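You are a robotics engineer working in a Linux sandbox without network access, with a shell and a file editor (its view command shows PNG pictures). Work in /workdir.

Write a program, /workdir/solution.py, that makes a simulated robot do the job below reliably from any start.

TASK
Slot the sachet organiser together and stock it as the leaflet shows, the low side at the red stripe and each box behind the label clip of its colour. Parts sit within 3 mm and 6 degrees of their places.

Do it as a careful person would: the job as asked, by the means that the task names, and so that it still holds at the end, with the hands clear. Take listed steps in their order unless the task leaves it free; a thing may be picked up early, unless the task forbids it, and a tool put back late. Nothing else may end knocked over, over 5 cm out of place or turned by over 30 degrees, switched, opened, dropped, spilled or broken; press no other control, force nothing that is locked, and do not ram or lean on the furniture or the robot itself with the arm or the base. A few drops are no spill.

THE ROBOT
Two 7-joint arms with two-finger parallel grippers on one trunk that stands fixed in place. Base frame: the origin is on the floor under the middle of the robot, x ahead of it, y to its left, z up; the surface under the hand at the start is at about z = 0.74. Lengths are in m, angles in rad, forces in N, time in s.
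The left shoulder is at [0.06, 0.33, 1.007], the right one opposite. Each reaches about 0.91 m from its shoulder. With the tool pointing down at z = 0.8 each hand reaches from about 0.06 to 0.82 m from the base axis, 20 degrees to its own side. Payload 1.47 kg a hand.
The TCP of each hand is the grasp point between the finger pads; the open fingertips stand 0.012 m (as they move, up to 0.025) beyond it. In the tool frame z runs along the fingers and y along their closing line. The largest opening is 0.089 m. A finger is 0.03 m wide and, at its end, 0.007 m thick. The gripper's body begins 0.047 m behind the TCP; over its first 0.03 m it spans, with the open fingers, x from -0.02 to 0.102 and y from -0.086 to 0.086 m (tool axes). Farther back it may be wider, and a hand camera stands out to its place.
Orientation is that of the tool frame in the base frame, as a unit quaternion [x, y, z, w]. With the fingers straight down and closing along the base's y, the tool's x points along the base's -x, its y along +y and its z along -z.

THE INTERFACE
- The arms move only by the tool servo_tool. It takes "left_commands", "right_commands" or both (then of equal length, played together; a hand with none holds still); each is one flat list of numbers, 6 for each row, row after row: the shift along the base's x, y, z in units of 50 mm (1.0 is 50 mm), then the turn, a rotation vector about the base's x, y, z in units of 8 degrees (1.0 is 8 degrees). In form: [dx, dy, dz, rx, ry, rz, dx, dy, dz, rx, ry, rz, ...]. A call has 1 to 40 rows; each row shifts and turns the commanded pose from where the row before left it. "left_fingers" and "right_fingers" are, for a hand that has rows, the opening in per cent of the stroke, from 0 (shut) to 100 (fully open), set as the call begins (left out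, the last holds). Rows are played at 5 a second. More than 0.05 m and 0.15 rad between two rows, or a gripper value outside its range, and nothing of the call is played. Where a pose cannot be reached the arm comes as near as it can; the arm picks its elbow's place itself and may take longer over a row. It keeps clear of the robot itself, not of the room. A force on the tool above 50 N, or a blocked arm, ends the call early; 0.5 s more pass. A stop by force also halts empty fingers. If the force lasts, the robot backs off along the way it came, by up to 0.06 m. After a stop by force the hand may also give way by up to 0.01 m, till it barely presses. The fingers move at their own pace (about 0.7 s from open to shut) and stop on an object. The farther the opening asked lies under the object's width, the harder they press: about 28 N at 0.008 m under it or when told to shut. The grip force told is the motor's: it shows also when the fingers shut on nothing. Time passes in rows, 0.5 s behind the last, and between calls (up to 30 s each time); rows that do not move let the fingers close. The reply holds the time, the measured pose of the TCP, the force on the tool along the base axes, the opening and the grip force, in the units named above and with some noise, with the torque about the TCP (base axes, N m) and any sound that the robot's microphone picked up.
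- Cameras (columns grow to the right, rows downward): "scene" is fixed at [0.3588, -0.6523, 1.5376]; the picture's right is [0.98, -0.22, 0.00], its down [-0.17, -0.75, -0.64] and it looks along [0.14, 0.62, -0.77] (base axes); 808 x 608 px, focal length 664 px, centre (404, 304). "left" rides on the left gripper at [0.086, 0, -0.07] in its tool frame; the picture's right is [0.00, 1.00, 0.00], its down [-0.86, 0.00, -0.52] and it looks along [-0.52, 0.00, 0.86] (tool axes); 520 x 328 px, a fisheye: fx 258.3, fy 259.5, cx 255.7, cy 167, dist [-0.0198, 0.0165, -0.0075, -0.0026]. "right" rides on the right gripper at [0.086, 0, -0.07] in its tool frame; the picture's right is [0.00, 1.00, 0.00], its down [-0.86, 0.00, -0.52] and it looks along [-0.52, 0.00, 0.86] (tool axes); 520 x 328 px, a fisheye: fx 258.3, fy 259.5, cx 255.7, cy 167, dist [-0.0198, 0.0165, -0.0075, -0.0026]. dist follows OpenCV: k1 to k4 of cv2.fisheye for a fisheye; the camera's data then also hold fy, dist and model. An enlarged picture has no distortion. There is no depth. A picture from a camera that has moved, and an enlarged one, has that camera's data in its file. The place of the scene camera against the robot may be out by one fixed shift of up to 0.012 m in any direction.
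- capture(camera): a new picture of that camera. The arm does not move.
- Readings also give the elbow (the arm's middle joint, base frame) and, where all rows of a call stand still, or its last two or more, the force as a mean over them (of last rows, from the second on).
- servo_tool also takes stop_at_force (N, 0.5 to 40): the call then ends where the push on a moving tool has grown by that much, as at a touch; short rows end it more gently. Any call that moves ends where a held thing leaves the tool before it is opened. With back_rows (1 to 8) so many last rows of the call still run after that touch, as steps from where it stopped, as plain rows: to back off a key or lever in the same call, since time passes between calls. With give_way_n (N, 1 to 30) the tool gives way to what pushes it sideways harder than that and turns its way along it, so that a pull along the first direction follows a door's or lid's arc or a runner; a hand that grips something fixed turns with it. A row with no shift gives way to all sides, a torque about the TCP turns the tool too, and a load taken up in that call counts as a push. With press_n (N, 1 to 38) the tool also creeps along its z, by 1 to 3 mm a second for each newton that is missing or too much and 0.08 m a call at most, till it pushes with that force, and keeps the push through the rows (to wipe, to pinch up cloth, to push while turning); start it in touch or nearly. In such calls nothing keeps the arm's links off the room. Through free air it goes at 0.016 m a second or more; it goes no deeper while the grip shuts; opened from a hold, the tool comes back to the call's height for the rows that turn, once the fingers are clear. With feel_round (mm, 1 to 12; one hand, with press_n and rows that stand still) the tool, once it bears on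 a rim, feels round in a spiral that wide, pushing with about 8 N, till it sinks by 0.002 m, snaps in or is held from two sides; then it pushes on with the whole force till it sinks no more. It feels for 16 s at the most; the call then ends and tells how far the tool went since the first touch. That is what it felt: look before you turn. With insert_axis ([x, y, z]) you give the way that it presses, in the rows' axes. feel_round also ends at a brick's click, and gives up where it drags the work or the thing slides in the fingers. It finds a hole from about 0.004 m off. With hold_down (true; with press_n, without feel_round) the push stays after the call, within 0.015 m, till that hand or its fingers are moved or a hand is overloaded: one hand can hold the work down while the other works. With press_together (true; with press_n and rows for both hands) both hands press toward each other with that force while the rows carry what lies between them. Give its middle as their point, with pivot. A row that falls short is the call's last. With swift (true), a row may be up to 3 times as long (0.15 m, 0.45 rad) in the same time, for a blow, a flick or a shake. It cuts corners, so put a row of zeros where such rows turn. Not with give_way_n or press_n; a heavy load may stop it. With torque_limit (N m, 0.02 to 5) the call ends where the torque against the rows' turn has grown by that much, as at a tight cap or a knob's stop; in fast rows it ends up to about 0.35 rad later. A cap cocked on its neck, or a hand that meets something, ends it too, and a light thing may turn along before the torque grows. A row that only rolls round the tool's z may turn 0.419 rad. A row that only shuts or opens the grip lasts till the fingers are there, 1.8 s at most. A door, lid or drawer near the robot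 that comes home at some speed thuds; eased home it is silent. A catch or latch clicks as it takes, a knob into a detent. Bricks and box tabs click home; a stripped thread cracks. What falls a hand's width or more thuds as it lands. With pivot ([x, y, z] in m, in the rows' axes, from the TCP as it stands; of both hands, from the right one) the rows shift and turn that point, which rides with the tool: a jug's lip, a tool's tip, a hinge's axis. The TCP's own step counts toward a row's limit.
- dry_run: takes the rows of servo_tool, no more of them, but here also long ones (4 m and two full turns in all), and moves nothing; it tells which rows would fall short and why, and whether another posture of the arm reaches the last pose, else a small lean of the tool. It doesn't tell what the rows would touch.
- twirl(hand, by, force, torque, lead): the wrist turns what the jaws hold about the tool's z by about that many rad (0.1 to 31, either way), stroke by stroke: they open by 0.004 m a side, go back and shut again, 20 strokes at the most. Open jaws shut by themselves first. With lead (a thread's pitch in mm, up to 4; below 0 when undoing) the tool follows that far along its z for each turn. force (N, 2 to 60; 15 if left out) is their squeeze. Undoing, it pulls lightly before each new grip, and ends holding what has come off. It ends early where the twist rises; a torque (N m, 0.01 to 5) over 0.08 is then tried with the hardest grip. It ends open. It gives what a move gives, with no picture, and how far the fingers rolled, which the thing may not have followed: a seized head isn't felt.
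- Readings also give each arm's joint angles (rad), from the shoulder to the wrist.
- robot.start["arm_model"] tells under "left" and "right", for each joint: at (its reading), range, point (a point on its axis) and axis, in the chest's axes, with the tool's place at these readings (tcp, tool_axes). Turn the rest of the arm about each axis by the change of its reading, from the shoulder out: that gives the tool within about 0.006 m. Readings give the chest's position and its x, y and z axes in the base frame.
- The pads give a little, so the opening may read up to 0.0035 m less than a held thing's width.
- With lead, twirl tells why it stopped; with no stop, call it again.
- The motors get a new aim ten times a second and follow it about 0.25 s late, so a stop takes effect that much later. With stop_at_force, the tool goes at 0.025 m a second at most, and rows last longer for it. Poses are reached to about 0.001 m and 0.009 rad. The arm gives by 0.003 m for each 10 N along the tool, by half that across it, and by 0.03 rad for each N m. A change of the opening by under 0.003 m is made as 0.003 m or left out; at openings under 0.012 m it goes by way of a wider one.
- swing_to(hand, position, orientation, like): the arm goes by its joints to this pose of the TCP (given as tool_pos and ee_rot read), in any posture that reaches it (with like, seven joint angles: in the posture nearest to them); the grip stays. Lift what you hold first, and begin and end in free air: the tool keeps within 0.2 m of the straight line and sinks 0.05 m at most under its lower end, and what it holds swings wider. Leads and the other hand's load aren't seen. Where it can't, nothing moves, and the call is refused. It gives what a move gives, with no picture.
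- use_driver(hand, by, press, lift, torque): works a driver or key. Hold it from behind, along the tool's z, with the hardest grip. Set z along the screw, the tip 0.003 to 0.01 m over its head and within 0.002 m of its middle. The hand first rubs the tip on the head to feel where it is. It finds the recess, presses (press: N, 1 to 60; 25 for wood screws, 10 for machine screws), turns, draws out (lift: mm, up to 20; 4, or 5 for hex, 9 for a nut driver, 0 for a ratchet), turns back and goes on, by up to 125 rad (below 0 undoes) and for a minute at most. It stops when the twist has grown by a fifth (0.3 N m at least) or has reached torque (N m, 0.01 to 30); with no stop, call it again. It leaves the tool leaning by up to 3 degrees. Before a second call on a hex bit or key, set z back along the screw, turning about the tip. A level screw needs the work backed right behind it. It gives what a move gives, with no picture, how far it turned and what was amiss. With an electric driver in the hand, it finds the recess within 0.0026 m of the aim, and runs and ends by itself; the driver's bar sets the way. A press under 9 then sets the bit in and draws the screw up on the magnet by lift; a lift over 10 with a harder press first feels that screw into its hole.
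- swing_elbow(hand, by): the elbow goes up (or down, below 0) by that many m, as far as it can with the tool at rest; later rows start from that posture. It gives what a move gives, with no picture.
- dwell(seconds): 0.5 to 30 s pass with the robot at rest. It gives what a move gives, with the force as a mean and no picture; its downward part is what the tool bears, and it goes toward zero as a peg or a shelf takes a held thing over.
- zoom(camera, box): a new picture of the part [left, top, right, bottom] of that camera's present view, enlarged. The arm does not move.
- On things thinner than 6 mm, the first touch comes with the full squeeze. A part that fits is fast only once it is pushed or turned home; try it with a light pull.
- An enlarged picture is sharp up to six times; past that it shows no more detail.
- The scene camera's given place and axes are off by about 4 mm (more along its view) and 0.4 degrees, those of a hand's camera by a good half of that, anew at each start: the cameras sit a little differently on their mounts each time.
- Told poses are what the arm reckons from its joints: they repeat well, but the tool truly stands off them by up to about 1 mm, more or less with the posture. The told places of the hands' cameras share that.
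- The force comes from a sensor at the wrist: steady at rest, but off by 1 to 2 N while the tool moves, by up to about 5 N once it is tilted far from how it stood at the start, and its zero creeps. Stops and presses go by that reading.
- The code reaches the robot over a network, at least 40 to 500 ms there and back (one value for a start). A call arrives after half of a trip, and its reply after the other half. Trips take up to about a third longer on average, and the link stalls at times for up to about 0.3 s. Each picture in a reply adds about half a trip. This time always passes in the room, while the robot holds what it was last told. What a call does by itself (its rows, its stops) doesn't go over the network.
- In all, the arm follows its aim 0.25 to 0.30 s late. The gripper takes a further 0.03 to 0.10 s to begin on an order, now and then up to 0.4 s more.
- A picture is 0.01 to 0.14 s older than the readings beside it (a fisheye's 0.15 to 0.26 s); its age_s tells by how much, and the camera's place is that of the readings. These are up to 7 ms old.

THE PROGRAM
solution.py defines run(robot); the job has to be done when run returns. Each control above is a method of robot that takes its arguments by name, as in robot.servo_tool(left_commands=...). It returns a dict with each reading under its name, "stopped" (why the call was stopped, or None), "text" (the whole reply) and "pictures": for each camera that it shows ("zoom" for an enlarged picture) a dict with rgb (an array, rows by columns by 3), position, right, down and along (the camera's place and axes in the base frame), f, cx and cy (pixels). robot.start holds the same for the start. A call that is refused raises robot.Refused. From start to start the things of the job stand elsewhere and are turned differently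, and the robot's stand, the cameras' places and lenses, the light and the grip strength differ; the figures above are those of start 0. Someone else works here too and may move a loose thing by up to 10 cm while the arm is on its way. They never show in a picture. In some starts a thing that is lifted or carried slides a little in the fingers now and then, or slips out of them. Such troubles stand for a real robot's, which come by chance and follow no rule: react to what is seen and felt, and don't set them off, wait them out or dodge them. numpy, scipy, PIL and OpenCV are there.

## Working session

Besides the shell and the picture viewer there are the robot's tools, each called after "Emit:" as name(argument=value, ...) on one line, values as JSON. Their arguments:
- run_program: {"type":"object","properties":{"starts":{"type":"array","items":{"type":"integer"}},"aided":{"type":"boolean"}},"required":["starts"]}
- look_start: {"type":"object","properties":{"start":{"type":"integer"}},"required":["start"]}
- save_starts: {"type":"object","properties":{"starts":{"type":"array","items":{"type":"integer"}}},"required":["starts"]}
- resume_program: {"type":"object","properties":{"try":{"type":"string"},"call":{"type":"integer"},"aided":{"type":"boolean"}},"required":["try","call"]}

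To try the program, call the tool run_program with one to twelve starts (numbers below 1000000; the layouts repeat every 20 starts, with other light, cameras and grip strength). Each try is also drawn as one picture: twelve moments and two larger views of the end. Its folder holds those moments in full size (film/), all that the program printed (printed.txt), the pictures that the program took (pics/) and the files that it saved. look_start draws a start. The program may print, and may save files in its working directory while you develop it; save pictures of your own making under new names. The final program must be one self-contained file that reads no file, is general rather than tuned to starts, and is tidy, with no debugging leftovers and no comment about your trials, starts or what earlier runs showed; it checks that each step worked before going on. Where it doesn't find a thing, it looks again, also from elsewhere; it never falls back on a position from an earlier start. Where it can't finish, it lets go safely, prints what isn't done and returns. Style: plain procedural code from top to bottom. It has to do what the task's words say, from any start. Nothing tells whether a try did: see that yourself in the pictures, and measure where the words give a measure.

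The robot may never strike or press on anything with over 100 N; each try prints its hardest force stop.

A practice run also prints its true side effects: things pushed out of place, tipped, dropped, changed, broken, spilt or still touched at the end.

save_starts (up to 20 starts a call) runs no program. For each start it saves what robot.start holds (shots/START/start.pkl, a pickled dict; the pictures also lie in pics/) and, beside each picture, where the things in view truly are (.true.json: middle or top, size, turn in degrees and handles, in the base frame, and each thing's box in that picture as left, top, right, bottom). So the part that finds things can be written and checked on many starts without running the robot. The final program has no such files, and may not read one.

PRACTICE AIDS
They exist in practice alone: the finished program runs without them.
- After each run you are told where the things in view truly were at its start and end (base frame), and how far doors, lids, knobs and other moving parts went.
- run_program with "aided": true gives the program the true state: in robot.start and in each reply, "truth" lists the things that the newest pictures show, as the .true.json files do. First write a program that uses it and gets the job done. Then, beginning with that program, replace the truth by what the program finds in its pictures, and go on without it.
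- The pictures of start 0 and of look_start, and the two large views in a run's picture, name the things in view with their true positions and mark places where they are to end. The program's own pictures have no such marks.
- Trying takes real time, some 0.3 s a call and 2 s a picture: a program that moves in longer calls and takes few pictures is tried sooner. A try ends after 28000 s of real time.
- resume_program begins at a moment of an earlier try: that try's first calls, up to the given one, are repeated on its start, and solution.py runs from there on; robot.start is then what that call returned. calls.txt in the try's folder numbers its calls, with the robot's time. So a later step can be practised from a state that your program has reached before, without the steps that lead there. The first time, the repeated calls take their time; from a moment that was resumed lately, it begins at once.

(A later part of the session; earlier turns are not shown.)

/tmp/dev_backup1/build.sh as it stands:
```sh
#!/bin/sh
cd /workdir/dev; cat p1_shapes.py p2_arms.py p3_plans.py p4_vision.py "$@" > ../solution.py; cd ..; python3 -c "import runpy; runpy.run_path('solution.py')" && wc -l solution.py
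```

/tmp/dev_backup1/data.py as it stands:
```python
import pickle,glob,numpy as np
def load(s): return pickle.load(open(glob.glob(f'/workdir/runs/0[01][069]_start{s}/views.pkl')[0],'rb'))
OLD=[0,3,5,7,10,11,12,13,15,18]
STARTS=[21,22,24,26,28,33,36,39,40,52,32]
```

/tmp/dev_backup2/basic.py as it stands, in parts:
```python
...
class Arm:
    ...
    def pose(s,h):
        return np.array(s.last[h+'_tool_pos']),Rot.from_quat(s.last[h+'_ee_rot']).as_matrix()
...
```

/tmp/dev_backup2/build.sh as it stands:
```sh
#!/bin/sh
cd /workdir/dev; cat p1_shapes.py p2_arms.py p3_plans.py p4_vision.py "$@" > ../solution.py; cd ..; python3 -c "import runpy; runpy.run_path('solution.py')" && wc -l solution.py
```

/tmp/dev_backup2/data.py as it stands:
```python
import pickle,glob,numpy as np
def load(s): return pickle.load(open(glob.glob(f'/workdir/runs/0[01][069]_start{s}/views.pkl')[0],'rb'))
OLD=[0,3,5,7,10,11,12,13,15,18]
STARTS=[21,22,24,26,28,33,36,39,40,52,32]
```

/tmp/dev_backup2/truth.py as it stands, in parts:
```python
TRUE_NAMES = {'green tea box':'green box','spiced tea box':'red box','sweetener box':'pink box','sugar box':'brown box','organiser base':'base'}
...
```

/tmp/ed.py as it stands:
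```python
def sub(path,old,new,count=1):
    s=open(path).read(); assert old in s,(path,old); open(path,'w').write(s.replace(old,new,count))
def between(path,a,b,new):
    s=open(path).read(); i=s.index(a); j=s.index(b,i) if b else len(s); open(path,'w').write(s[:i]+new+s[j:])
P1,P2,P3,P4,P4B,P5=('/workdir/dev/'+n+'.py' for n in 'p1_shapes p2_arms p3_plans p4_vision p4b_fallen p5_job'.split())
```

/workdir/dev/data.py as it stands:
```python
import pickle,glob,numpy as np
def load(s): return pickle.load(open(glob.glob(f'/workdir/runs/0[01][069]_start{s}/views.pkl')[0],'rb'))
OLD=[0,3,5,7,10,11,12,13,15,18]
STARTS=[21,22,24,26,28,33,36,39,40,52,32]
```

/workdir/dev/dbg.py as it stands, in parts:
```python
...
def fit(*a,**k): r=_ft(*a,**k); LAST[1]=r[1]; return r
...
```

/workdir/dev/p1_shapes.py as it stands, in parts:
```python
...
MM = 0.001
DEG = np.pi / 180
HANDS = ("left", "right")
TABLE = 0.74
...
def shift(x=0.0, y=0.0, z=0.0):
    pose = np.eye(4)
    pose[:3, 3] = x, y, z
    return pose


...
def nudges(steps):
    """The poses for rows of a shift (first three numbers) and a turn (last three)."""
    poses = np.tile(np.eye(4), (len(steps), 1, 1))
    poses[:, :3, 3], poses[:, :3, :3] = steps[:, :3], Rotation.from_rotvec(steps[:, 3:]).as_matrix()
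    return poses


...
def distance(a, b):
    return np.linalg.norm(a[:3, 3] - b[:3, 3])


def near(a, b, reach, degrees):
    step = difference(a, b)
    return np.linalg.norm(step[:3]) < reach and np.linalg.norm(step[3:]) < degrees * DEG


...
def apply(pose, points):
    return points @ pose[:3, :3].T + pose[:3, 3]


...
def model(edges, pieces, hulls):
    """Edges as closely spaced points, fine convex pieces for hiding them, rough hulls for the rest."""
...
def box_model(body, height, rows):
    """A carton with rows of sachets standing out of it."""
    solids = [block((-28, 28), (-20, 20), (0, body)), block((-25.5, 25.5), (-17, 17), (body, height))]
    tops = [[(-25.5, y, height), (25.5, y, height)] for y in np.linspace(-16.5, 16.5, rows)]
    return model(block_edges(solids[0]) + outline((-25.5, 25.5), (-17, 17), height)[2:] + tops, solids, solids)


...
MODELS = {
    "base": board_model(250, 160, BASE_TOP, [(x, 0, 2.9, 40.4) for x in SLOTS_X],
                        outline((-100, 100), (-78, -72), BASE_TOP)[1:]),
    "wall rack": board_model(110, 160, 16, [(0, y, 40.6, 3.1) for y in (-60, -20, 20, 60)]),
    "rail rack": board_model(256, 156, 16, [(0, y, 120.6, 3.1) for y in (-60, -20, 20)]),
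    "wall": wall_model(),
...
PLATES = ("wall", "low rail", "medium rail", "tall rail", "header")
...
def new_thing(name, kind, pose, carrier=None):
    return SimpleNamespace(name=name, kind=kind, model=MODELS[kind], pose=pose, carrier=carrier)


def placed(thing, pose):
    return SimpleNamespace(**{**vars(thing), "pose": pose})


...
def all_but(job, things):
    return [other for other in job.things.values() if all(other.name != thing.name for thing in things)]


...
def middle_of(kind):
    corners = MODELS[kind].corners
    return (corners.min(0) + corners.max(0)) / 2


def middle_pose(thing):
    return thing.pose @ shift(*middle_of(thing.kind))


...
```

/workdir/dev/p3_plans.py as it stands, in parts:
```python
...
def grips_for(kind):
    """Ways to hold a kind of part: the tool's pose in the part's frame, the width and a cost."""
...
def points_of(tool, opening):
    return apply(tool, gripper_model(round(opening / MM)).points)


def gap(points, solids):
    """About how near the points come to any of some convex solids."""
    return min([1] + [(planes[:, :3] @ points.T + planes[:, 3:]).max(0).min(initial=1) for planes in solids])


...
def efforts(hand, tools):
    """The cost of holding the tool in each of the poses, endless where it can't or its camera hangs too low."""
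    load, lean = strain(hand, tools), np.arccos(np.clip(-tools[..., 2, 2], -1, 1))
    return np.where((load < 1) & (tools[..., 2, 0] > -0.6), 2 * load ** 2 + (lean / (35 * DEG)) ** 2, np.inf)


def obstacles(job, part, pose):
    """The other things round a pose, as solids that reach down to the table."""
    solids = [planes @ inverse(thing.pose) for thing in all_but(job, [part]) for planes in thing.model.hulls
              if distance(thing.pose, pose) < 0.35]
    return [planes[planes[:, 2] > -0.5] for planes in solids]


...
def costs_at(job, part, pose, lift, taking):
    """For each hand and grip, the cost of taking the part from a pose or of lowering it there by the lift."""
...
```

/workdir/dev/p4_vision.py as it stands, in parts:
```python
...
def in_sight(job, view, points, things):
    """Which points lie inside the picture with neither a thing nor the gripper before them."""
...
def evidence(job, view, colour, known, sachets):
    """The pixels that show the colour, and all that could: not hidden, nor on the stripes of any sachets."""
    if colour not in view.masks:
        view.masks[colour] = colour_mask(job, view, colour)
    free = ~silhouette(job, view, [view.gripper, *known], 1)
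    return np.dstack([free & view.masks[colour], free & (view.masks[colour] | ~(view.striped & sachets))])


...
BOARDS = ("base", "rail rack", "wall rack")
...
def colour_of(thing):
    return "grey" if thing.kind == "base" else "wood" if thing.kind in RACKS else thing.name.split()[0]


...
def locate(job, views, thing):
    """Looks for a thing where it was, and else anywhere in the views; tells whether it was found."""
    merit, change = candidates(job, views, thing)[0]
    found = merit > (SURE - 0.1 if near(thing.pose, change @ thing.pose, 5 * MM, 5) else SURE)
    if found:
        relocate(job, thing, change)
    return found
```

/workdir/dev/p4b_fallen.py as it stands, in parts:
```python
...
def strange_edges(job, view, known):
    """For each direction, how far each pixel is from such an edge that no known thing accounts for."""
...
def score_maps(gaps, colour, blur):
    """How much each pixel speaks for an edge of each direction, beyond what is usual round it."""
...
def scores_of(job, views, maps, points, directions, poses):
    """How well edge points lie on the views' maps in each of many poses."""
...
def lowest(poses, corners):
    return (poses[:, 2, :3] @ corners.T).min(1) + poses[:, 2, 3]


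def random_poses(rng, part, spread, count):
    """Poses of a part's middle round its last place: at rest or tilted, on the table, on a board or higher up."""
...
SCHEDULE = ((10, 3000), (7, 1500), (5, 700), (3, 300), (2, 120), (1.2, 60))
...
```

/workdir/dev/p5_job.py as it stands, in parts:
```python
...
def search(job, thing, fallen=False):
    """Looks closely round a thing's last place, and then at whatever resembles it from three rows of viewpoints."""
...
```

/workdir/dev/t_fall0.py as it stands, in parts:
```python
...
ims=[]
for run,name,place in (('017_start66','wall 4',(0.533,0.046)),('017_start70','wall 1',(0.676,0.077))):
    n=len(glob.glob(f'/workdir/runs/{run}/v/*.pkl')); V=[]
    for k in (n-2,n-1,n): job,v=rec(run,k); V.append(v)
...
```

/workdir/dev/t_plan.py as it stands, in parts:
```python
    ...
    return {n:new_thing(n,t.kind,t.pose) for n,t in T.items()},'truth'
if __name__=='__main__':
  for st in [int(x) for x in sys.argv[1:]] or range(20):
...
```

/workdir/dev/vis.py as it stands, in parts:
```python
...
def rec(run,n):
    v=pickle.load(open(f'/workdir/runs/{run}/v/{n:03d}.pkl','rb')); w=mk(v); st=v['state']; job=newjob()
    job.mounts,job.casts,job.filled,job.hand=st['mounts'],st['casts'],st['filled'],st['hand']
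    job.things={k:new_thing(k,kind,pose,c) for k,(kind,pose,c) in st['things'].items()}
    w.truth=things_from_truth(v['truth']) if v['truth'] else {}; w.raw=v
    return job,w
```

View /workdir/pics/t.png

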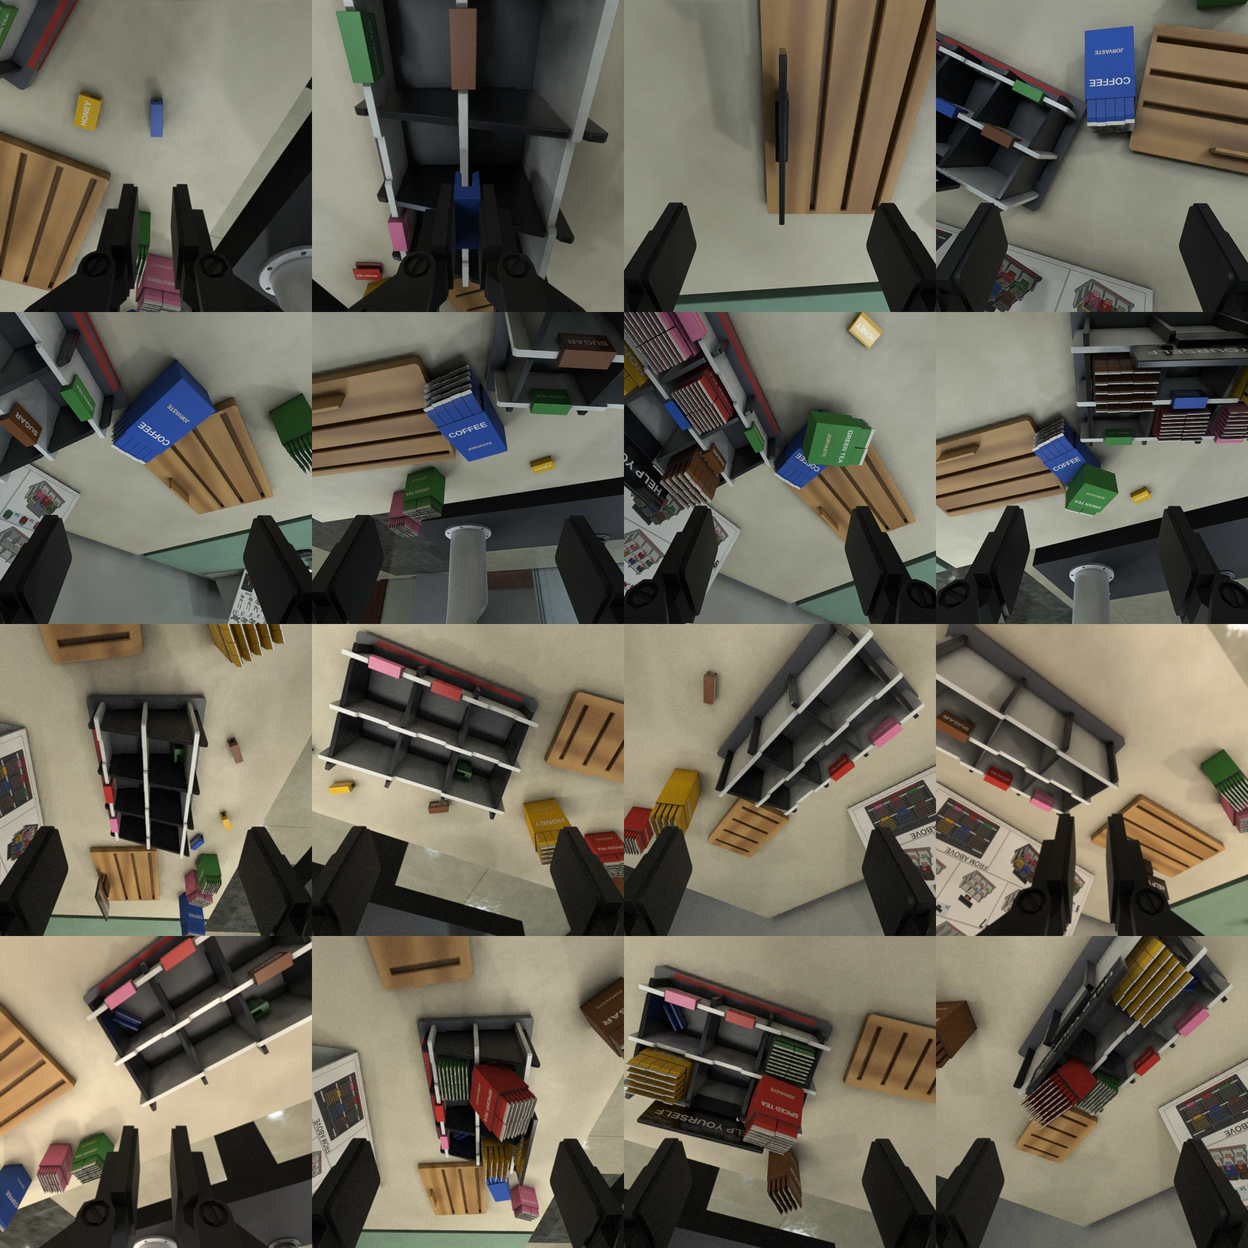

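```bash
cd /workdir && python3 - <<'E'
import glob,re
for f in sorted(glob.glob('runs/*/log.txt')):
    last=''
    for l in open(f):
        if ' pick ' in ' '+l[5:].strip() and '=' not in l: last=l[5:].strip()[:28]
        m=re.search(r'MOVED call (\d+) (\w+) (.*) \[(.*)\] -> \[(.*)\] dyaw (\S+) tilt (\d+) hand \[(.*)\]',l)
        if m:
            import numpy as np
            a,b,h=(np.array(m[i].split(),float) for i in (4,5,8))
            if np.linalg.norm(a-b)>20 and abs(a[2]-b[2])<3: print(f[5:17],l[:4],m[2],m[3],'d %.0f'%np.linalg.norm(a-b),'dyaw',m[6],'hand dist %.0f'%np.linalg.norm(h-a),'|',last)
E
cat > /tmp/a.py <<'E'
exec(open('/workdir/dev/vis.py').read())
def st(run,n):
    job,v=rec(run,n); return job
for run,n,name in (('019_start103',54,'red clip'),('019_start103',72,'yellow clip'),('019_start104',159,'blue box'),('019_start103',99,'blue box')):
    job=st(run,n); part=job.things[name]; G=grips_for(part.kind); solids=obstacles(job,part,part.pose)
    tools=part.pose@np.array([g.pose for g in G]); ef=np.array([efforts(h,tools) for h in HANDS]).min(0)
    ok=(tools[:,2,2]<-0.2)&(ef<np.inf); takes=costs_at(job,part,part.pose,0.03,True).min(0)
    print(name,part.pose[2].round(3),ok.sum(),(takes<np.inf).sum())
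    seen=set()
    for i in np.flatnonzero(ok):
        g=G[i]; key=(g.width,round(np.arcsin(tools[i][2,0])/DEG/5)*5,round(tools[i][2,3],3))
        if key in seen or g.cost!=5: continue
        seen.add(key); pts=points_of(tools[i],g.opening); pc=points_of(tools[i],g.width+0.004)
        print('  w %.0f tool lean %.0f part-lean %.0f table %.1f %.1f gap %.1f %.1f take %.1f'%(g.width/MM,np.arctan2(tools[i][2,0],-tools[i][2,2])/DEG,np.arccos(-g.pose[2,2])/DEG,(pts[:,2].min()-TABLE)/MM,(pc[:,2].min()-TABLE)/MM,gap(pts,solids)/MM,gap(pc,solids)/MM,takes[i]))
E
python3 /tmp/a.py
```

```text
016_start41/  856 servo_tool green box d 53 dyaw -4 hand dist 207 | pick green box left cost 4.8
016_start43/  954 swing_to green box d 50 dyaw 109 hand dist 81 | pick green box right cost 3.
016_start43/  958 swing_to green box d 49 dyaw 110 hand dist 81 | pick green box right cost 3.
017_start79/  821 servo_tool pink box d 81 dyaw 0 hand dist 208 | pick pink box left cost 4.2 
red clip [0.003 1.    0.026 0.745] 26 4
  w 34 tool lean 61 part-lean 150 table 1.3 0.7 gap 2.8 3.7 take 9.0
  w 34 tool lean 46 part-lean 135 table 1.5 0.6 gap 6.2 6.2 take 6.8
  w 34 tool lean -31 part-lean 120 table 1.7 0.5 gap 0.9 0.9 take 6.4
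  w 34 tool lean 31 part-lean 120 table 1.7 0.5 gap 5.4 5.4 take 5.9
  w 34 tool lean 59 part-lean 30 table 1.7 1.0 gap -18.9 -19.6 take inf
  w 34 tool lean 44 part-lean 45 table 2.3 1.2 gap -19.0 -19.6 take inf
  w 34 tool lean 29 part-lean 60 table 2.7 1.4 gap -18.9 -18.3 take inf
  w 34 tool lean -29 part-lean 60 table 2.7 1.4 gap -18.9 -18.3 take inf
yellow clip [0.    1.    0.    0.746] 6 4
  w 34 tool lean 60 part-lean 150 table 1.9 1.2 gap 5.7 6.8 take 7.7
  w 34 tool lean 45 part-lean 135 table 2.3 1.2 gap 9.3 8.2 take 6.0
  w 34 tool lean -30 part-lean 120 table 2.6 1.3 gap 4.6 4.6 take 5.0
  w 34 tool lean 30 part-lean 120 table 2.6 1.3 gap 15.9 15.9 take 5.0
blue box [-1.     0.002 -0.015  0.768] 53 3
  w 40 tool lean 71 part-lean 20 table 12.5 11.9 gap -5.7 -5.7 take inf
  w 40 tool lean 61 part-lean 30 table 14.0 13.1 gap -2.8 -2.8 take inf
  w 40 tool lean 51 part-lean 40 table 15.9 14.7 gap -2.3 -2.3 take inf
  w 40 tool lean 59 part-lean 150 table 19.4 18.5 gap -16.5 -16.5 take inf
  w 40 tool lean 44 part-lean 135 table 22.5 21.2 gap -8.6 -8.6 take inf
  w 40 tool lean 29 part-lean 120 table 26.2 24.6 gap -3.6 1.0 take 12.2
  w 40 tool lean -29 part-lean 120 table 26.2 24.6 gap -3.6 1.0 take 12.2
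  w 40 tool lean 61 part-lean 30 table 18.2 17.3 gap -2.4 -2.4 take inf
  w 40 tool lean 46 part-lean 45 table 21.2 19.9 gap -2.4 -2.4 take inf
  w 40 tool lean -31 part-lean 60 table 24.8 23.3 gap -2.4 -2.4 take inf
  w 40 tool lean 31 part-lean 60 table 24.8 23.3 gap 6.4 6.4 take 3.6
blue box [-0.004  0.992  0.127  0.76 ] 20 11
  w 56 tool lean 53 part-lean 30 table 22.4 20.6 gap 1.3 4.6 take 9.4
  w 56 tool lean 67 part-lean 150 table 5.4 4.3 gap -0.7 -5.8 take inf
  w 56 tool lean 52 part-lean 135 table 8.4 6.6 gap -0.2 -5.1 take inf
  w 56 tool lean 37 part-lean 120 table 12.0 9.7 gap 1.1 -2.0 take 6.7
  w 56 tool lean 53 part-lean 30 table 16.4 14.6 gap -1.6 -1.4 take inf
  w 56 tool lean 23 part-lean 60 table 24.1 21.4 gap -2.0 0.3 take inf
  w 56 tool lean -23 part-lean 60 table 24.1 21.4 gap -2.0 0.3 take inf
```

```bash
cd /workdir && for f in runs/01[6-9]*/log.txt; do grep -A12 "pick header" $f | grep -E "insert|measure" | head -1 | cut -c1-50; grep "measure = header" $f | cut -c1-70; done | tr -s ' ' | tr '\n' ';'; echo; python3 - <<'E'
exec(open('/tmp/ed.py').read())
between(P4B,'def score_maps(','def scores_of','''def score_maps(gaps, colour, blur):
    """How much each pixel speaks for an edge of each direction, beyond what is usual round it."""
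    maps = np.exp(-0.5 * (gaps / blur) ** 2)
    maps = np.array([layer - cv2.blur(layer, (int(8 * blur) + 15,) * 2) for layer in maps])
    maps += COLW * np.exp(-0.5 * (np.maximum(colour - 3, 0) / (blur + 3)) ** 2)
    maps[:, [0, -1]] = maps[:, :, [0, -1]] = 0
    return maps


''')
between(P4B,'SCHEDULE = ',None,'''SCHEDULE = ((10, 3000), (7, 1500), (5, 700), (3, 300), (2, 150), (1.2, 80))
FLIPS = nudges(np.pi * np.eye(6)[3:])
COLW=0.3


def own_colour(job, view, part):
    """The pixels of the part's colour, apart from those on its namesake."""
    if part.kind in PLATES:
        return np.zeros(view.faint.shape, bool)
    namesakes = [thing for thing in all_but(job, [part]) if colour_of(thing) == colour_of(part)]
    return evidence(job, view, colour_of(part), namesakes, False)[..., 0]


def likely_poses(job, views, part, spread):
    """Lets the best of many random poses climb to the views' edges, from coarse to fine; gives the winners."""
    rng, known, middle = np.random.default_rng(len(views)), all_but(job, [part]), middle_of(part.kind)
    gaps = [strange_edges(job, view, known) for view in views]
    colours = [cv2.distanceTransform(np.uint8(~own_colour(job, view, part)), cv2.DIST_L2, 3) for view in views]
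    shape, place = MODELS.get(part.kind + " search", part.model), middle_pose(part)
    some = np.linspace(0, len(shape.points) - 1, 100).astype(int)
    points, directions = shape.points[some] - middle, shape.directions[some]
    levers = np.r_[1, 1, 1, [np.linalg.norm(np.cross(points, axis), axis=1).max() for axis in np.eye(3)]]

    def rate(poses):
        sunk = np.maximum(TABLE - MM - lowest(poses, shape.corners - middle), 0)
        far = np.maximum(np.linalg.norm(poses[:, :2, 3] - place[:2, 3], axis=1) - 2.5 * spread, 0)
        return scores_of(job, views, maps, points, directions, poses) - 10 * sunk - 3 * far

    poses = np.array([place, *random_poses(rng, part, spread, 60000)])
    for blur, count in SCHEDULE:
        maps = [score_maps(*pair, blur) for pair in zip(gaps, colours)]
        poses = np.concatenate([poses, *[poses[:count // 6] @ flip for flip in FLIPS]])
        scores = np.concatenate([rate(batch) for batch in np.array_split(poses, len(poses) // 3000 + 1)])
        best = np.argsort(-scores)[:count]
        poses, scores = poses[best], scores[best]
        for _ in range(20 + 6000 // count):
            trials = poses @ nudges(rng.normal(size=(count, 6)) * rng.choice([0.2, 0.6], (count, 1)) * blur * MM / levers)
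            rated = rate(trials)
            poses[rated > scores], scores = trials[rated > scores], np.maximum(rated, scores)
        poses = poses[np.argsort(-scores)]
    winners = []
    for pose in poses:
        if len(winners) < 8 and not any(near(pose, other, 4 * MM, 10) for other in winners):
            winners.append(pose)
    angle = 2.4 * MM / levers[3:]
    out = []
    for pose in winners:
        change, support = fit(job, views, [placed(part, pose @ shift(*-middle))], known, np.r_[[2.4 * MM] * 3, angle], pose)
        p = change @ pose
        sc = scores_of(job, views, [score_maps(g, 0*c+999, 1.2) for g, c in zip(gaps, colours)], shape.points - middle, shape.directions, p[None])[0]
        out.append((rate(p[None])[0], sc, support, p @ shift(*-middle)))
    return out

MODELS["clip search"]=MODELS["slotted clip"]
MODELS["short box search"]=box_model(55,74.3,2)
MODELS["tall box search"]=box_model(81,111.3,2)
''')
E
cat > dev/t_fall.py <<'E'
exec(open('/workdir/dev/vis.py').read())
import re,glob,os
def cases():
    out=[('017_start66','wall 4',None),('017_start70','wall 1',None)]; seen=set()
    for f in sorted(glob.glob('/workdir/runs/0[1-9]*/log.txt')):
        run=f.split('/')[-2]; fresh=False
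        for l in open(f):
            if ' DROP ' in l or 'left the tool' in l: fresh=True
            m=re.search(r'locate_fallen = (.*) v(\d+)-(\d+)',l)
            if m and fresh: out.append((run,m[1],int(m[2]))); fresh=False
    return out
def load_case(run,name,n):
    if n is None: n=len(glob.glob(f'/workdir/runs/{run}/v/*.pkl'))-2
    job,v=rec(run,n); V=[rec(run,k)[1] for k in (n,n+1,n+2)]; part=job.things[name]
    if part.pose[0,3]>5: part.pose=shift(*V[1].gripper.pose[:2,3],0.74)
    for b in BOARDS:
        if distance(job.things[b].pose,part.pose)<0.22: locate(job,V,job.things[b])
    return job,V,part
def truth_of(V,part,pose):
    m=apply(pose,middle_of(part.kind))
    c=[x for v in V for x in (v.raw['truth'] or []) if TRUE_NAMES.get(x['name'],x['name'].replace(' label',''))==part.name or (part.kind=='wall' and 'wall' in x['name'])]
    t=np.arccos(np.clip(pose[2,2],-1,1))/DEG
    if not c: return '%s t%.0f'%((m*1000).round().astype(int),t)
    x=min(c,key=lambda x:np.linalg.norm(x['centre']-m)); return 'd%.0f t%.0f/%d'%(np.linalg.norm(x['centre']-m)*1000,t,x['tilt'])
if __name__=='__main__':
  C=cases(); sel=sys.argv[1]
  for i,c in enumerate(C):
    if not (i%2=='ab'.index(sel) if sel in 'ab' else str(i) in sel.split(',')): continue
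    job,V,part=load_case(*c); t0=time.time(); R=likely_poses(job,V,part,0.06)
    R.sort(key=lambda r:-r[0]); R=[R[0]]+[r for r in R[1:] if not any(near(r[3]@shift(*middle_of(part.kind)),R[0][3]@shift(*middle_of(part.kind))@f,0.004,8) for f in (np.eye(4),FLIPS[2])[:1+(part.kind!='wall')])]
    print(i,c[0][-3:],c[1],'%.0fs'%(time.time()-t0),' | '.join('%.2f %.2f %.2f %s'%(*r[:3],truth_of(V,part,r[3])) for r in R[:3]),flush=True)
E
export OMP_NUM_THREADS=1; (python3 dev/t_fall.py a > /tmp/o1 2>&1 & python3 dev/t_fall.py b > /tmp/o2 2>&1; wait); cat /tmp/o1 /tmp/o2 | sort -n
```

```text
 596 STOP call 277 servo_tool stopped in row 8 (l; 764 insert = True h 0.1 [-2.9 1.7 5.5]; 780 measure = header v77 0.53 (0.7 -0.3 2.2|-0.0) true ; 667 insert = True h 0.2 [-0.1 0.9 5.9]; 682 measure = header v75 0.59 (-0.0 -0.2 2.1|-0.2) true ; 715 insert = True h 1.5 [-1.2 -0.3 6. ];1488 measure = header v213 0.68 (0.3 -1.4 1.5|-0.2) true ;1064 insert = True h 0.6 [-5.3 -1.4 6.2];2337 measure = header v279 0.60 (0.8 3.5 2.1|-0.3) true ;
0 t66 wall 4 3s 0.23 0.22 0.47 d1 t56/56 | 0.18 0.16 0.24 d4 t66/56 | 0.16 0.16 0.01 d156 t29/56
<string>:1074: RuntimeWarning: overflow encountered in square
<string>:1074: RuntimeWarning: overflow encountered in square
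1 t70 wall 1 2s 0.33 0.33 0.45 d0 t88/90
2 101 wall 1 2s 0.30 0.30 0.55 d2 t0/0
3 101 wall 2 2s 0.28 0.27 0.56 d2 t0/0
4 101 wall 4 2s 0.31 0.31 0.49 d2 t1/0
5 101 tall rail 3s 0.16 0.15 0.54 d1 t27/27
6 101 low rail 3s 0.42 0.40 0.67 d1 t89/90
7 102 wall 1 3s 0.42 0.40 0.72 d1 t91/90 | 0.22 0.20 0.34 d1 t90/90
8 102 wall 2 2s 0.31 0.29 0.58 d1 t0/0
9 102 tall rail 3s 0.29 0.28 0.49 d1 t0/0
10 102 medium rail 3s 0.29 0.27 0.69 d2 t75/75
11 103 red clip 2s 0.61 0.32 0.76 d1 t89/90
12 103 brown clip 2s 0.59 0.29 0.83 d2 t1/0 | 0.59 0.28 0.83 d2 t179/0
13 103 yellow clip 2s 0.61 0.32 0.51 [285  32 748] t179
14 103 header 3s 0.33 0.32 0.59 [632 254 744] t95
15 103 blue box 2s 0.63 0.34 0.55 [471 194 767] t83
16 103 yellow box 3s 0.47 0.17 0.38 [517 -47 845] t159 | 0.47 0.20 0.36 [527 -50 873] t21 | 0.47 0.18 0.38 [527 -51 873] t22
17 103 green box 3s 0.62 0.33 0.63 d2 t95/94
18 104 green clip 3s 0.25 0.06 0.08 d7 t87/90 | 0.25 0.07 0.11 d8 t85/90 | 0.25 0.05 0.13 d4 t88/90
19 104 yellow clip 3s 0.12 0.11 0.05 [397  26 800] t163 | 0.11 0.11 0.04 [397  25 800] t21 | 0.09 0.09 0.05 [398  26 802] t17
20 104 blue clip 3s 0.28 0.12 0.37 [649  54 775] t177 | 0.26 0.10 0.27 [651  52 783] t177 | 0.25 0.10 0.16 [650  54 785] t16
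21 104 header 3s 0.36 0.35 0.59 [767 183 753] t77
22 104 blue box 3s 0.59 0.32 0.45 [563 220 768] t91
23 104 red box 2s 0.43 0.14 0.54 d19 t155/25 | 0.43 0.16 0.52 d1 t25/25 | 0.42 0.16 0.52 d1 t25/25
24 104 pink box 3s 0.65 0.35 0.52 d1 t90/90
```

```bash
cd /workdir && python3 - <<'E'
exec(open('/tmp/ed.py').read())
sub(P4B,'np.maximum(colour - 3, 0)','np.clip(colour - 3, 0, 99)')
between(P4B,'        change, support = fit(job, views, [placed(part, pose @ shift(*-middle))]','    return out','''        trial = new_thing(part.name, "slotted clip" if part.kind == "clip" else part.kind, pose @ shift(*-middle))
        change, support = fit(job, views, [trial], known, np.r_[[2.4 * MM] * 3, angle], pose)
        p = change @ pose
        trial.pose = change @ trial.pose
        seen = np.mean([in_sight(job, view, apply(trial.pose, trial.model.points), [trial, *known]) for view in views])
        out.append((rate(p[None])[0] + (support - 0.3) * seen, seen, support, p @ shift(*-middle)))
''')
E
export OMP_NUM_THREADS=1; (python3 dev/t_fall.py 0,2,5,11,12,13,15,16,17 > /tmp/o1 2>&1 & python3 dev/t_fall.py 18,19,20,22,23,24 > /tmp/o2 2>&1; wait); cat /tmp/o1 /tmp/o2 | sort -n
```

```text
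0 t66 wall 4 3s 0.35 0.68 0.47 d1 t56/56 | 0.14 0.65 0.24 d4 t66/56 | 0.12 0.64 0.25 d2 t74/56
2 101 wall 1 2s 0.47 0.68 0.55 d2 t0/0
5 101 tall rail 3s 0.26 0.43 0.54 d1 t27/27
11 103 red clip 2s 0.83 0.54 0.70 d1 t90/90
12 103 brown clip 2s 0.84 0.51 0.77 d2 t1/0 | 0.70 0.73 0.46 d2 t178/0
13 103 yellow clip 2s 0.82 0.72 0.56 [285  31 749] t179
15 103 blue box 2s 0.78 0.58 0.55 [471 194 767] t83
16 103 yellow box 3s 0.52 0.64 0.38 [527 -51 873] t22 | 0.51 0.41 0.38 [517 -47 845] t159
17 103 green box 2s 0.79 0.54 0.63 d2 t95/94
18 104 green clip 2s 0.21 0.43 0.22 d13 t93/90 | 0.19 0.44 0.16 d9 t85/90 | 0.19 0.30 0.16 d2 t81/90
19 104 yellow clip 2s -0.00 0.48 0.05 [397  24 801] t25 | -0.02 0.45 0.06 [617 185 758] t32 | -0.03 0.35 0.06 [617 186 754] t42
20 104 blue clip 2s 0.31 0.35 0.42 [649  54 773] t179 | 0.29 0.44 0.32 [650  53 777] t177 | 0.25 0.47 0.27 [651  53 780] t176
22 104 blue box 2s 0.68 0.54 0.45 [563 220 768] t91
23 104 red box 2s 0.58 0.72 0.52 d1 t25/25 | 0.52 0.37 0.54 d19 t155/25
24 104 pink box 2s 0.76 0.54 0.52 d1 t90/90
```

```bash
cd /workdir; ls; wc -l dev/*.py; cat dev/build.sh; cat dev/p1*.py
```

```text
dev
pics
runs
shots
solution.py
start0
    23 dev/basic.py
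     1 dev/cfg.py
     4 dev/data.py
   109 dev/dbg.py
    32 dev/meas.py
   326 dev/p1_shapes.py
   176 dev/p2_arms.py
   205 dev/p3_plans.py
   341 dev/p4_vision.py
   116 dev/p4b_fallen.py
   327 dev/p5_job.py
    16 dev/sets.py
    19 dev/sum.py
     9 dev/sum2.py
    28 dev/t_box.py
    17 dev/t_cal.py
    21 dev/t_cal2.py
    18 dev/t_cal3.py
    11 dev/t_col.py
    31 dev/t_fall.py
    14 dev/t_fall0.py
    27 dev/t_find.py
    33 dev/t_plan.py
    30 dev/t_true.py
    12 dev/tile.py
    18 dev/truth.py
    18 dev/vis.py
    60 dev/x1.py
    26 dev/x2.py
    10 dev/x3.py
    17 dev/x4.py
    11 dev/x5.py
    34 dev/x6.py
  2140 total
#!/bin/sh
cd /workdir/dev; cat p1_shapes.py p2_arms.py p3_plans.py p4_vision.py p4b_fallen.py "$@" > ../solution.py; cd ..; python3 -c "import runpy; runpy.run_path('solution.py')" && wc -l solution.py
"""Slots the sachet organiser together and stocks it, in the order of its leaflet.

Every thing is a small 3D model whose edges are fitted to pictures from the hand cameras.
Poses are 4 x 4 matrices in the robot's base frame. A model's origin is the middle of its
underside, its x runs along it and the fingers normally close along its y.
"""
from functools import cache
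from itertools import product
from types import SimpleNamespace

import cv2
import numpy as np
from scipy.spatial import ConvexHull, cKDTree
from scipy.spatial.transform import Rotation

MM = 0.001
DEG = np.pi / 180
HANDS = ("left", "right")
TABLE = 0.74


# ---------------------------------------------------------------- poses

def shift(x=0.0, y=0.0, z=0.0):
    pose = np.eye(4)
    pose[:3, 3] = x, y, z
    return pose


def turn(x=0.0, y=0.0, z=0.0):
    pose = np.eye(4)
    pose[:3, :3] = Rotation.from_rotvec([x, y, z]).as_matrix()
    return pose


def nudges(steps):
    """The poses for rows of a shift (first three numbers) and a turn (last three)."""
    poses = np.tile(np.eye(4), (len(steps), 1, 1))
    poses[:, :3, 3], poses[:, :3, :3] = steps[:, :3], Rotation.from_rotvec(steps[:, 3:]).as_matrix()
    return poses


def nudge(step):
    return nudges(np.array([step]))[0]


def difference(a, b):
    """The nudge that takes pose a to pose b, in a's own axes."""
    between = inverse(a) @ b
    return np.r_[between[:3, 3], Rotation.from_matrix(between[:3, :3]).as_rotvec()]


def distance(a, b):
    return np.linalg.norm(a[:3, 3] - b[:3, 3])


def near(a, b, reach, degrees):
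    step = difference(a, b)
    return np.linalg.norm(step[:3]) < reach and np.linalg.norm(step[3:]) < degrees * DEG


def inverse(pose):
    return np.linalg.inv(pose)


def apply(pose, points):
    return points @ pose[:3, :3].T + pose[:3, 3]


def unit(vectors):
    return vectors / np.maximum(np.linalg.norm(vectors, axis=-1, keepdims=True), 1e-12)


def heading(pose):
    return np.arctan2(pose[1, 0], pose[0, 0])


def wrap(angle):
    return (angle + np.pi) % (2 * np.pi) - np.pi


def pointing_down(yaw, lean=0.0):
    """Fingers down with the camera on the side of yaw; a positive lean raises the camera."""
    return turn(z=yaw) @ turn(x=np.pi) @ turn(y=lean)


# ---------------------------------------------------------------- models (drawn in mm)

SLOTS_X = (-106.5, -35.5, 35.5, 106.5)
CELLS_X = (-71.0, 0.0, 71.0)
RAILS_Y = (-57.0, 0.0, 57.0)
RAIL_HEIGHTS = (50.0, 68.0, 86.0)
BASE_TOP = 14.0
TAB = 8.0
RECESS = 5.0
CLIP_SLOT, HEADER_SLOT = 13.0, 22.0


def block(x, y, z):
    return np.array([(i, j, k) for i in x for j in y for k in z], float)


def planes_of(corners):
    """The faces of a convex solid as rows (normal, offset), padded to eight; inside is negative."""
    faces = np.unique(np.round(ConvexHull(corners).equations, 6) + 0.0, axis=0)
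    return np.resize(faces, (8, 4))


def model(edges, pieces, hulls):
    """Edges as closely spaced points, fine convex pieces for hiding them, rough hulls for the rest."""
    points, directions = [], []
    for a, b in np.array(edges, float):
        length = np.linalg.norm(b - a)
        count = max(2, int(length / 3))
        if length > 2.5:
            points += [a + (b - a) * t for t in np.linspace(1.2 / length, 1 - 1.2 / length, count)]
            directions += [(b - a) / length] * count
    return SimpleNamespace(
        points=np.array(points) * MM, directions=np.array(directions),
        pieces=np.array([planes_of(piece * MM) for piece in pieces]),
        hulls=np.array([planes_of(hull * MM) for hull in hulls]),
        corners=np.concatenate(hulls) * MM)


def outline(x, y, z, corner=0.0):
    """The straight sides of a level rectangle with rounded corners."""
    return ([[(x[0] + corner, j, z), (x[1] - corner, j, z)] for j in y]
            + [[(i, y[0] + corner, z), (i, y[1] - corner, z)] for i in x])


def block_edges(corners):
    return [[corners[i], corners[i + step]] for step in (1, 2, 4) for i in range(8) if not i & step]


def prism_edges(ring, half):
    """The edges of a ring of (x, z) points drawn out along y."""
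    edges = [[(x, -half, z), (x, half, z)] for x, z in ring]
    for (x0, z0), (x1, z1) in zip(ring, ring[1:] + ring[:1]):
        edges += [[(x0, y, z0), (x1, y, z1)] for y in (-half, half)]
    return np.array(edges)


def plate_model(under, over, hull):
    """A 5 mm plate between two profiles of (x, z) points, both drawn from left to right."""
    ring = under + over[::-1]
    cuts = sorted({x for x, _ in ring})
    pieces = []
    for left, right in zip(cuts, cuts[1:]):
        pieces.append(np.array([
            (x, y, np.interp(x, *np.transpose(profile)))
            for x in (left + 0.01, right - 0.01) for y in (-2.5, 2.5) for profile in (under, over)]))
    return model(prism_edges(ring, 2.5), pieces, [np.array([(x, y, z) for x, z in hull for y in (-2.5, 2.5)], float)])


def notch(x, width, floor, rim):
    """Profile points of a notch with a 2 mm lead-in; rim gives the edge's height at an x."""
    a, b = x - width / 2, x + width / 2
    lead = 2 * np.sign(floor - rim(x))
    return [(a - 2, rim(a - 2)), (a, rim(a) + lead), (a, floor),
            (b, floor), (b, rim(b) + lead), (b + 2, rim(b + 2))]


def wall_top(x):
    return TAB + 68 + x * 18 / 57


def wall_model():
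    under = [(-70, TAB), (-40, TAB), (-40, 1.5), (-38.5, 0), (38.5, 0), (40, 1.5), (40, TAB), (70, TAB)]
    over = [(-70, wall_top(-70) - 2), (-68, wall_top(-68))]
    for x, height in zip(RAILS_Y, RAIL_HEIGHTS):
        over += notch(x, 6, TAB + height / 2 - 0.5, wall_top)
    over += [(68, wall_top(68)), (70, wall_top(70) - 2)]
    return plate_model(under, over, [(-70, 0), (70, 0), (70, wall_top(68)), (-70, wall_top(-70))])


def rail_model(height, recesses, width):
    under, over = [(-120, 2), (-118, 0)], [(-120, height - 2), (-118, height)]
    for x in SLOTS_X:
        under += notch(x, 6, height / 2 + 0.5, lambda _: 0)
    for x in recesses:
        over += notch(x, width, height - RECESS, lambda _: height)
    under += [(118, 0), (120, 2)]
    over += [(118, height), (120, height - 2)]
    return plate_model(under, over, [(-120, 0), (120, 0), (120, height), (-120, height)])


def blocks_model(*blocks):
    return model([edge for corners in blocks for edge in block_edges(corners)], blocks, blocks)


def slotted_clip_model():
    ring = [(-6, 0), (-3, 0), (-3, CLIP_SLOT), (3, CLIP_SLOT), (3, 0), (6, 0), (6, 22), (-6, 22)]
    pieces = [block((-17, 17), y, z) for y, z in (((-6, -3), (0, 22)), ((3, 6), (0, 22)), ((-6, 6), (CLIP_SLOT, 22)))]
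    return model(prism_edges(ring, 17)[..., [1, 0, 2]], pieces, [block((-17, 17), (-6, 6), (0, 22))])


def box_model(body, height, rows):
    """A carton with rows of sachets standing out of it."""
    solids = [block((-28, 28), (-20, 20), (0, body)), block((-25.5, 25.5), (-17, 17), (body, height))]
    tops = [[(-25.5, y, height), (25.5, y, height)] for y in np.linspace(-16.5, 16.5, rows)]
    return model(block_edges(solids[0]) + outline((-25.5, 25.5), (-17, 17), height)[2:] + tops, solids, solids)


def board_model(length, width, height, slots, marks=()):
    """A board whose slots, given as (x, y, half length, half width), have a 1.5 mm lead-in."""
    x, y = (-length / 2, length / 2), (-width / 2, width / 2)
    edges = outline(x, y, height, 6) + list(marks)
    for (i, j, a, b), lead in product(slots, (0, 1.5)):
        edges += outline((i - a - lead, i + a + lead), (j - b - lead, j + b + lead), height - 1.5 + lead)
    return model(edges, [block(x, y, (0, height - 1.5))], [block(x, y, (0, height))])


def fingertip(opening):
    """How far the fingertips stand beyond the TCP; they move out as the fingers close."""
    return np.sqrt((55 * MM) ** 2 - (opening / 2 - 9 * MM) ** 2) - 30 * MM


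@cache
def gripper_model(opening):
    """The gripper in its tool frame, for an opening in whole mm."""
    pad, tip = opening / 2, fingertip(opening * MM) / MM
    finger = [block((-16, 16), (pad, pad + 7), (tip - 42, tip)),
              block((-9, 9), (pad, pad + 13.5), (tip - 46, tip - 8)),
              block((-19, 19), (0, pad + 34), (-75, tip - 44))]
    rest = [block((-38, 38), (-52, 52), (-150, -60)), block((38, 104), (-19, 19), (-110, -56)),
            block((-50, 50), (-50, 50), (-260, -150))]
    return blocks_model(*finger, *[corners * (1, -1, 1) for corners in finger], *rest)


def pads_model(opening):
    """The two edges of each open finger pad that stand out against the table, in the tool frame."""
    pad, tip = opening / 2 / MM, fingertip(opening) / MM
    edges = [[(-12, y, tip - 1.4), (10, y, tip - 1.4)] for y in (-pad, pad)]
    edges += [[(-14.65, y, tip - 5), (-14.65, y, tip - 32)] for y in (-pad, pad)]
    palm = [block((-19, 19), (-pad, pad), (-75, -60))]
    return model(edges, palm, palm)


MODELS = {
    "base": board_model(250, 160, BASE_TOP, [(x, 0, 2.9, 40.4) for x in SLOTS_X],
                        outline((-100, 100), (-78, -72), BASE_TOP)[1:]),
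    "wall rack": board_model(110, 160, 16, [(0, y, 40.6, 3.1) for y in (-60, -20, 20, 60)]),
    "rail rack": board_model(256, 156, 16, [(0, y, 120.6, 3.1) for y in (-60, -20, 20)]),
    "wall": wall_model(),
    "low rail": rail_model(RAIL_HEIGHTS[0], CELLS_X, 35.4),
    "medium rail": rail_model(RAIL_HEIGHTS[1], CELLS_X, 35.4),
    "tall rail": rail_model(RAIL_HEIGHTS[2], (0,), 61.4),
    "header": blocks_model(block((-30, 30), (-6, 6), (0, 30)), block((-70, 70), (-2.5, 2.5), (30, 75))),
    "clip": blocks_model(block((-17, 17), (-6, 6), (0, 22))),
    "slotted clip": slotted_clip_model(),
    "short box": box_model(55, 74.3, 8),
    "tall box": box_model(81, 111.3, 5),
}

PLATES = ("wall", "low rail", "medium rail", "tall rail", "header")

# What the two racks hold, and where.
RACKS = {
    "wall rack": [(f"wall {i + 1}", "wall", shift(0, y * MM, 8 * MM)) for i, y in enumerate((60, 20, -20, -60))],
    "rail rack": [("low rail", "low rail", shift(0, -60 * MM, 4 * MM)),
                  ("medium rail", "medium rail", shift(0, -20 * MM, 4 * MM)),
                  ("tall rail", "tall rail", shift(0, 20 * MM, 4 * MM)),
                  ("header", "header", shift(0, 60 * MM, 16 * MM))],
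}

# The leaflet's plan, left to right as seen from the red stripe.
FRONT_ROW = ("green", "red", "pink")
BACK_ROW = ("brown", "blue", "yellow")


def leaflet():
    """The leaflet's steps, each with the seats on the base that it fills."""
    def seat(x, y, z):
        return shift(x * MM, y * MM, (BASE_TOP + z) * MM)

    rows = list(zip((FRONT_ROW, BACK_ROW), RAILS_Y, RAIL_HEIGHTS))
    return [
        {f"slot {i + 1}": seat(x, 0, -TAB) @ turn(z=np.pi / 2) for i, x in enumerate(SLOTS_X)},
        *[{f"{size} rail": seat(0, y, 0)} for size, y in zip(("tall", "medium", "low"), RAILS_Y[::-1])],
        {f"{colour} clip": seat(x, y, height - RECESS - CLIP_SLOT)
         for colours, y, height in rows for colour, x in zip(colours, CELLS_X)},
        {"header": seat(0, RAILS_Y[2], RAIL_HEIGHTS[2] - RECESS - HEADER_SLOT)},
        *[{f"{colour} box": seat(x, y + RAILS_Y[2] / 2, 0) for colour, x in zip(colours, CELLS_X)}
          for colours, y, _ in rows[::-1]],
    ]


STEPS = leaflet()
SEATS = {name: seat for step in STEPS for name, seat in step.items()}


def new_thing(name, kind, pose, carrier=None):
    return SimpleNamespace(name=name, kind=kind, model=MODELS[kind], pose=pose, carrier=carrier)


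def placed(thing, pose):
    return SimpleNamespace(**{**vars(thing), "pose": pose})


def load_of(job, name):
    return [thing for thing in job.things.values() if thing.carrier == name]


def all_but(job, things):
    return [other for other in job.things.values() if all(other.name != thing.name for thing in things)]


def corners_of(thing):
    return apply(thing.pose, thing.model.corners)


def middle_of(kind):
    corners = MODELS[kind].corners
    return (corners.min(0) + corners.max(0)) / 2


def middle_pose(thing):
    return thing.pose @ shift(*middle_of(thing.kind))


def rests(kind):
    """The poses in which a kind of part can rest on a level top, with its middle over the origin."""
    tips = [turn(), turn(x=np.pi / 2), turn(x=-np.pi / 2)]
    tips += [] if kind in PLATES else [turn(y=np.pi / 2), turn(y=-np.pi / 2), turn(x=np.pi)]
    centred = [tip @ shift(*-middle_of(kind)) for tip in tips]
    return [shift(z=-apply(pose, MODELS[kind].corners)[:, 2].min()) @ pose for pose in centred]
```

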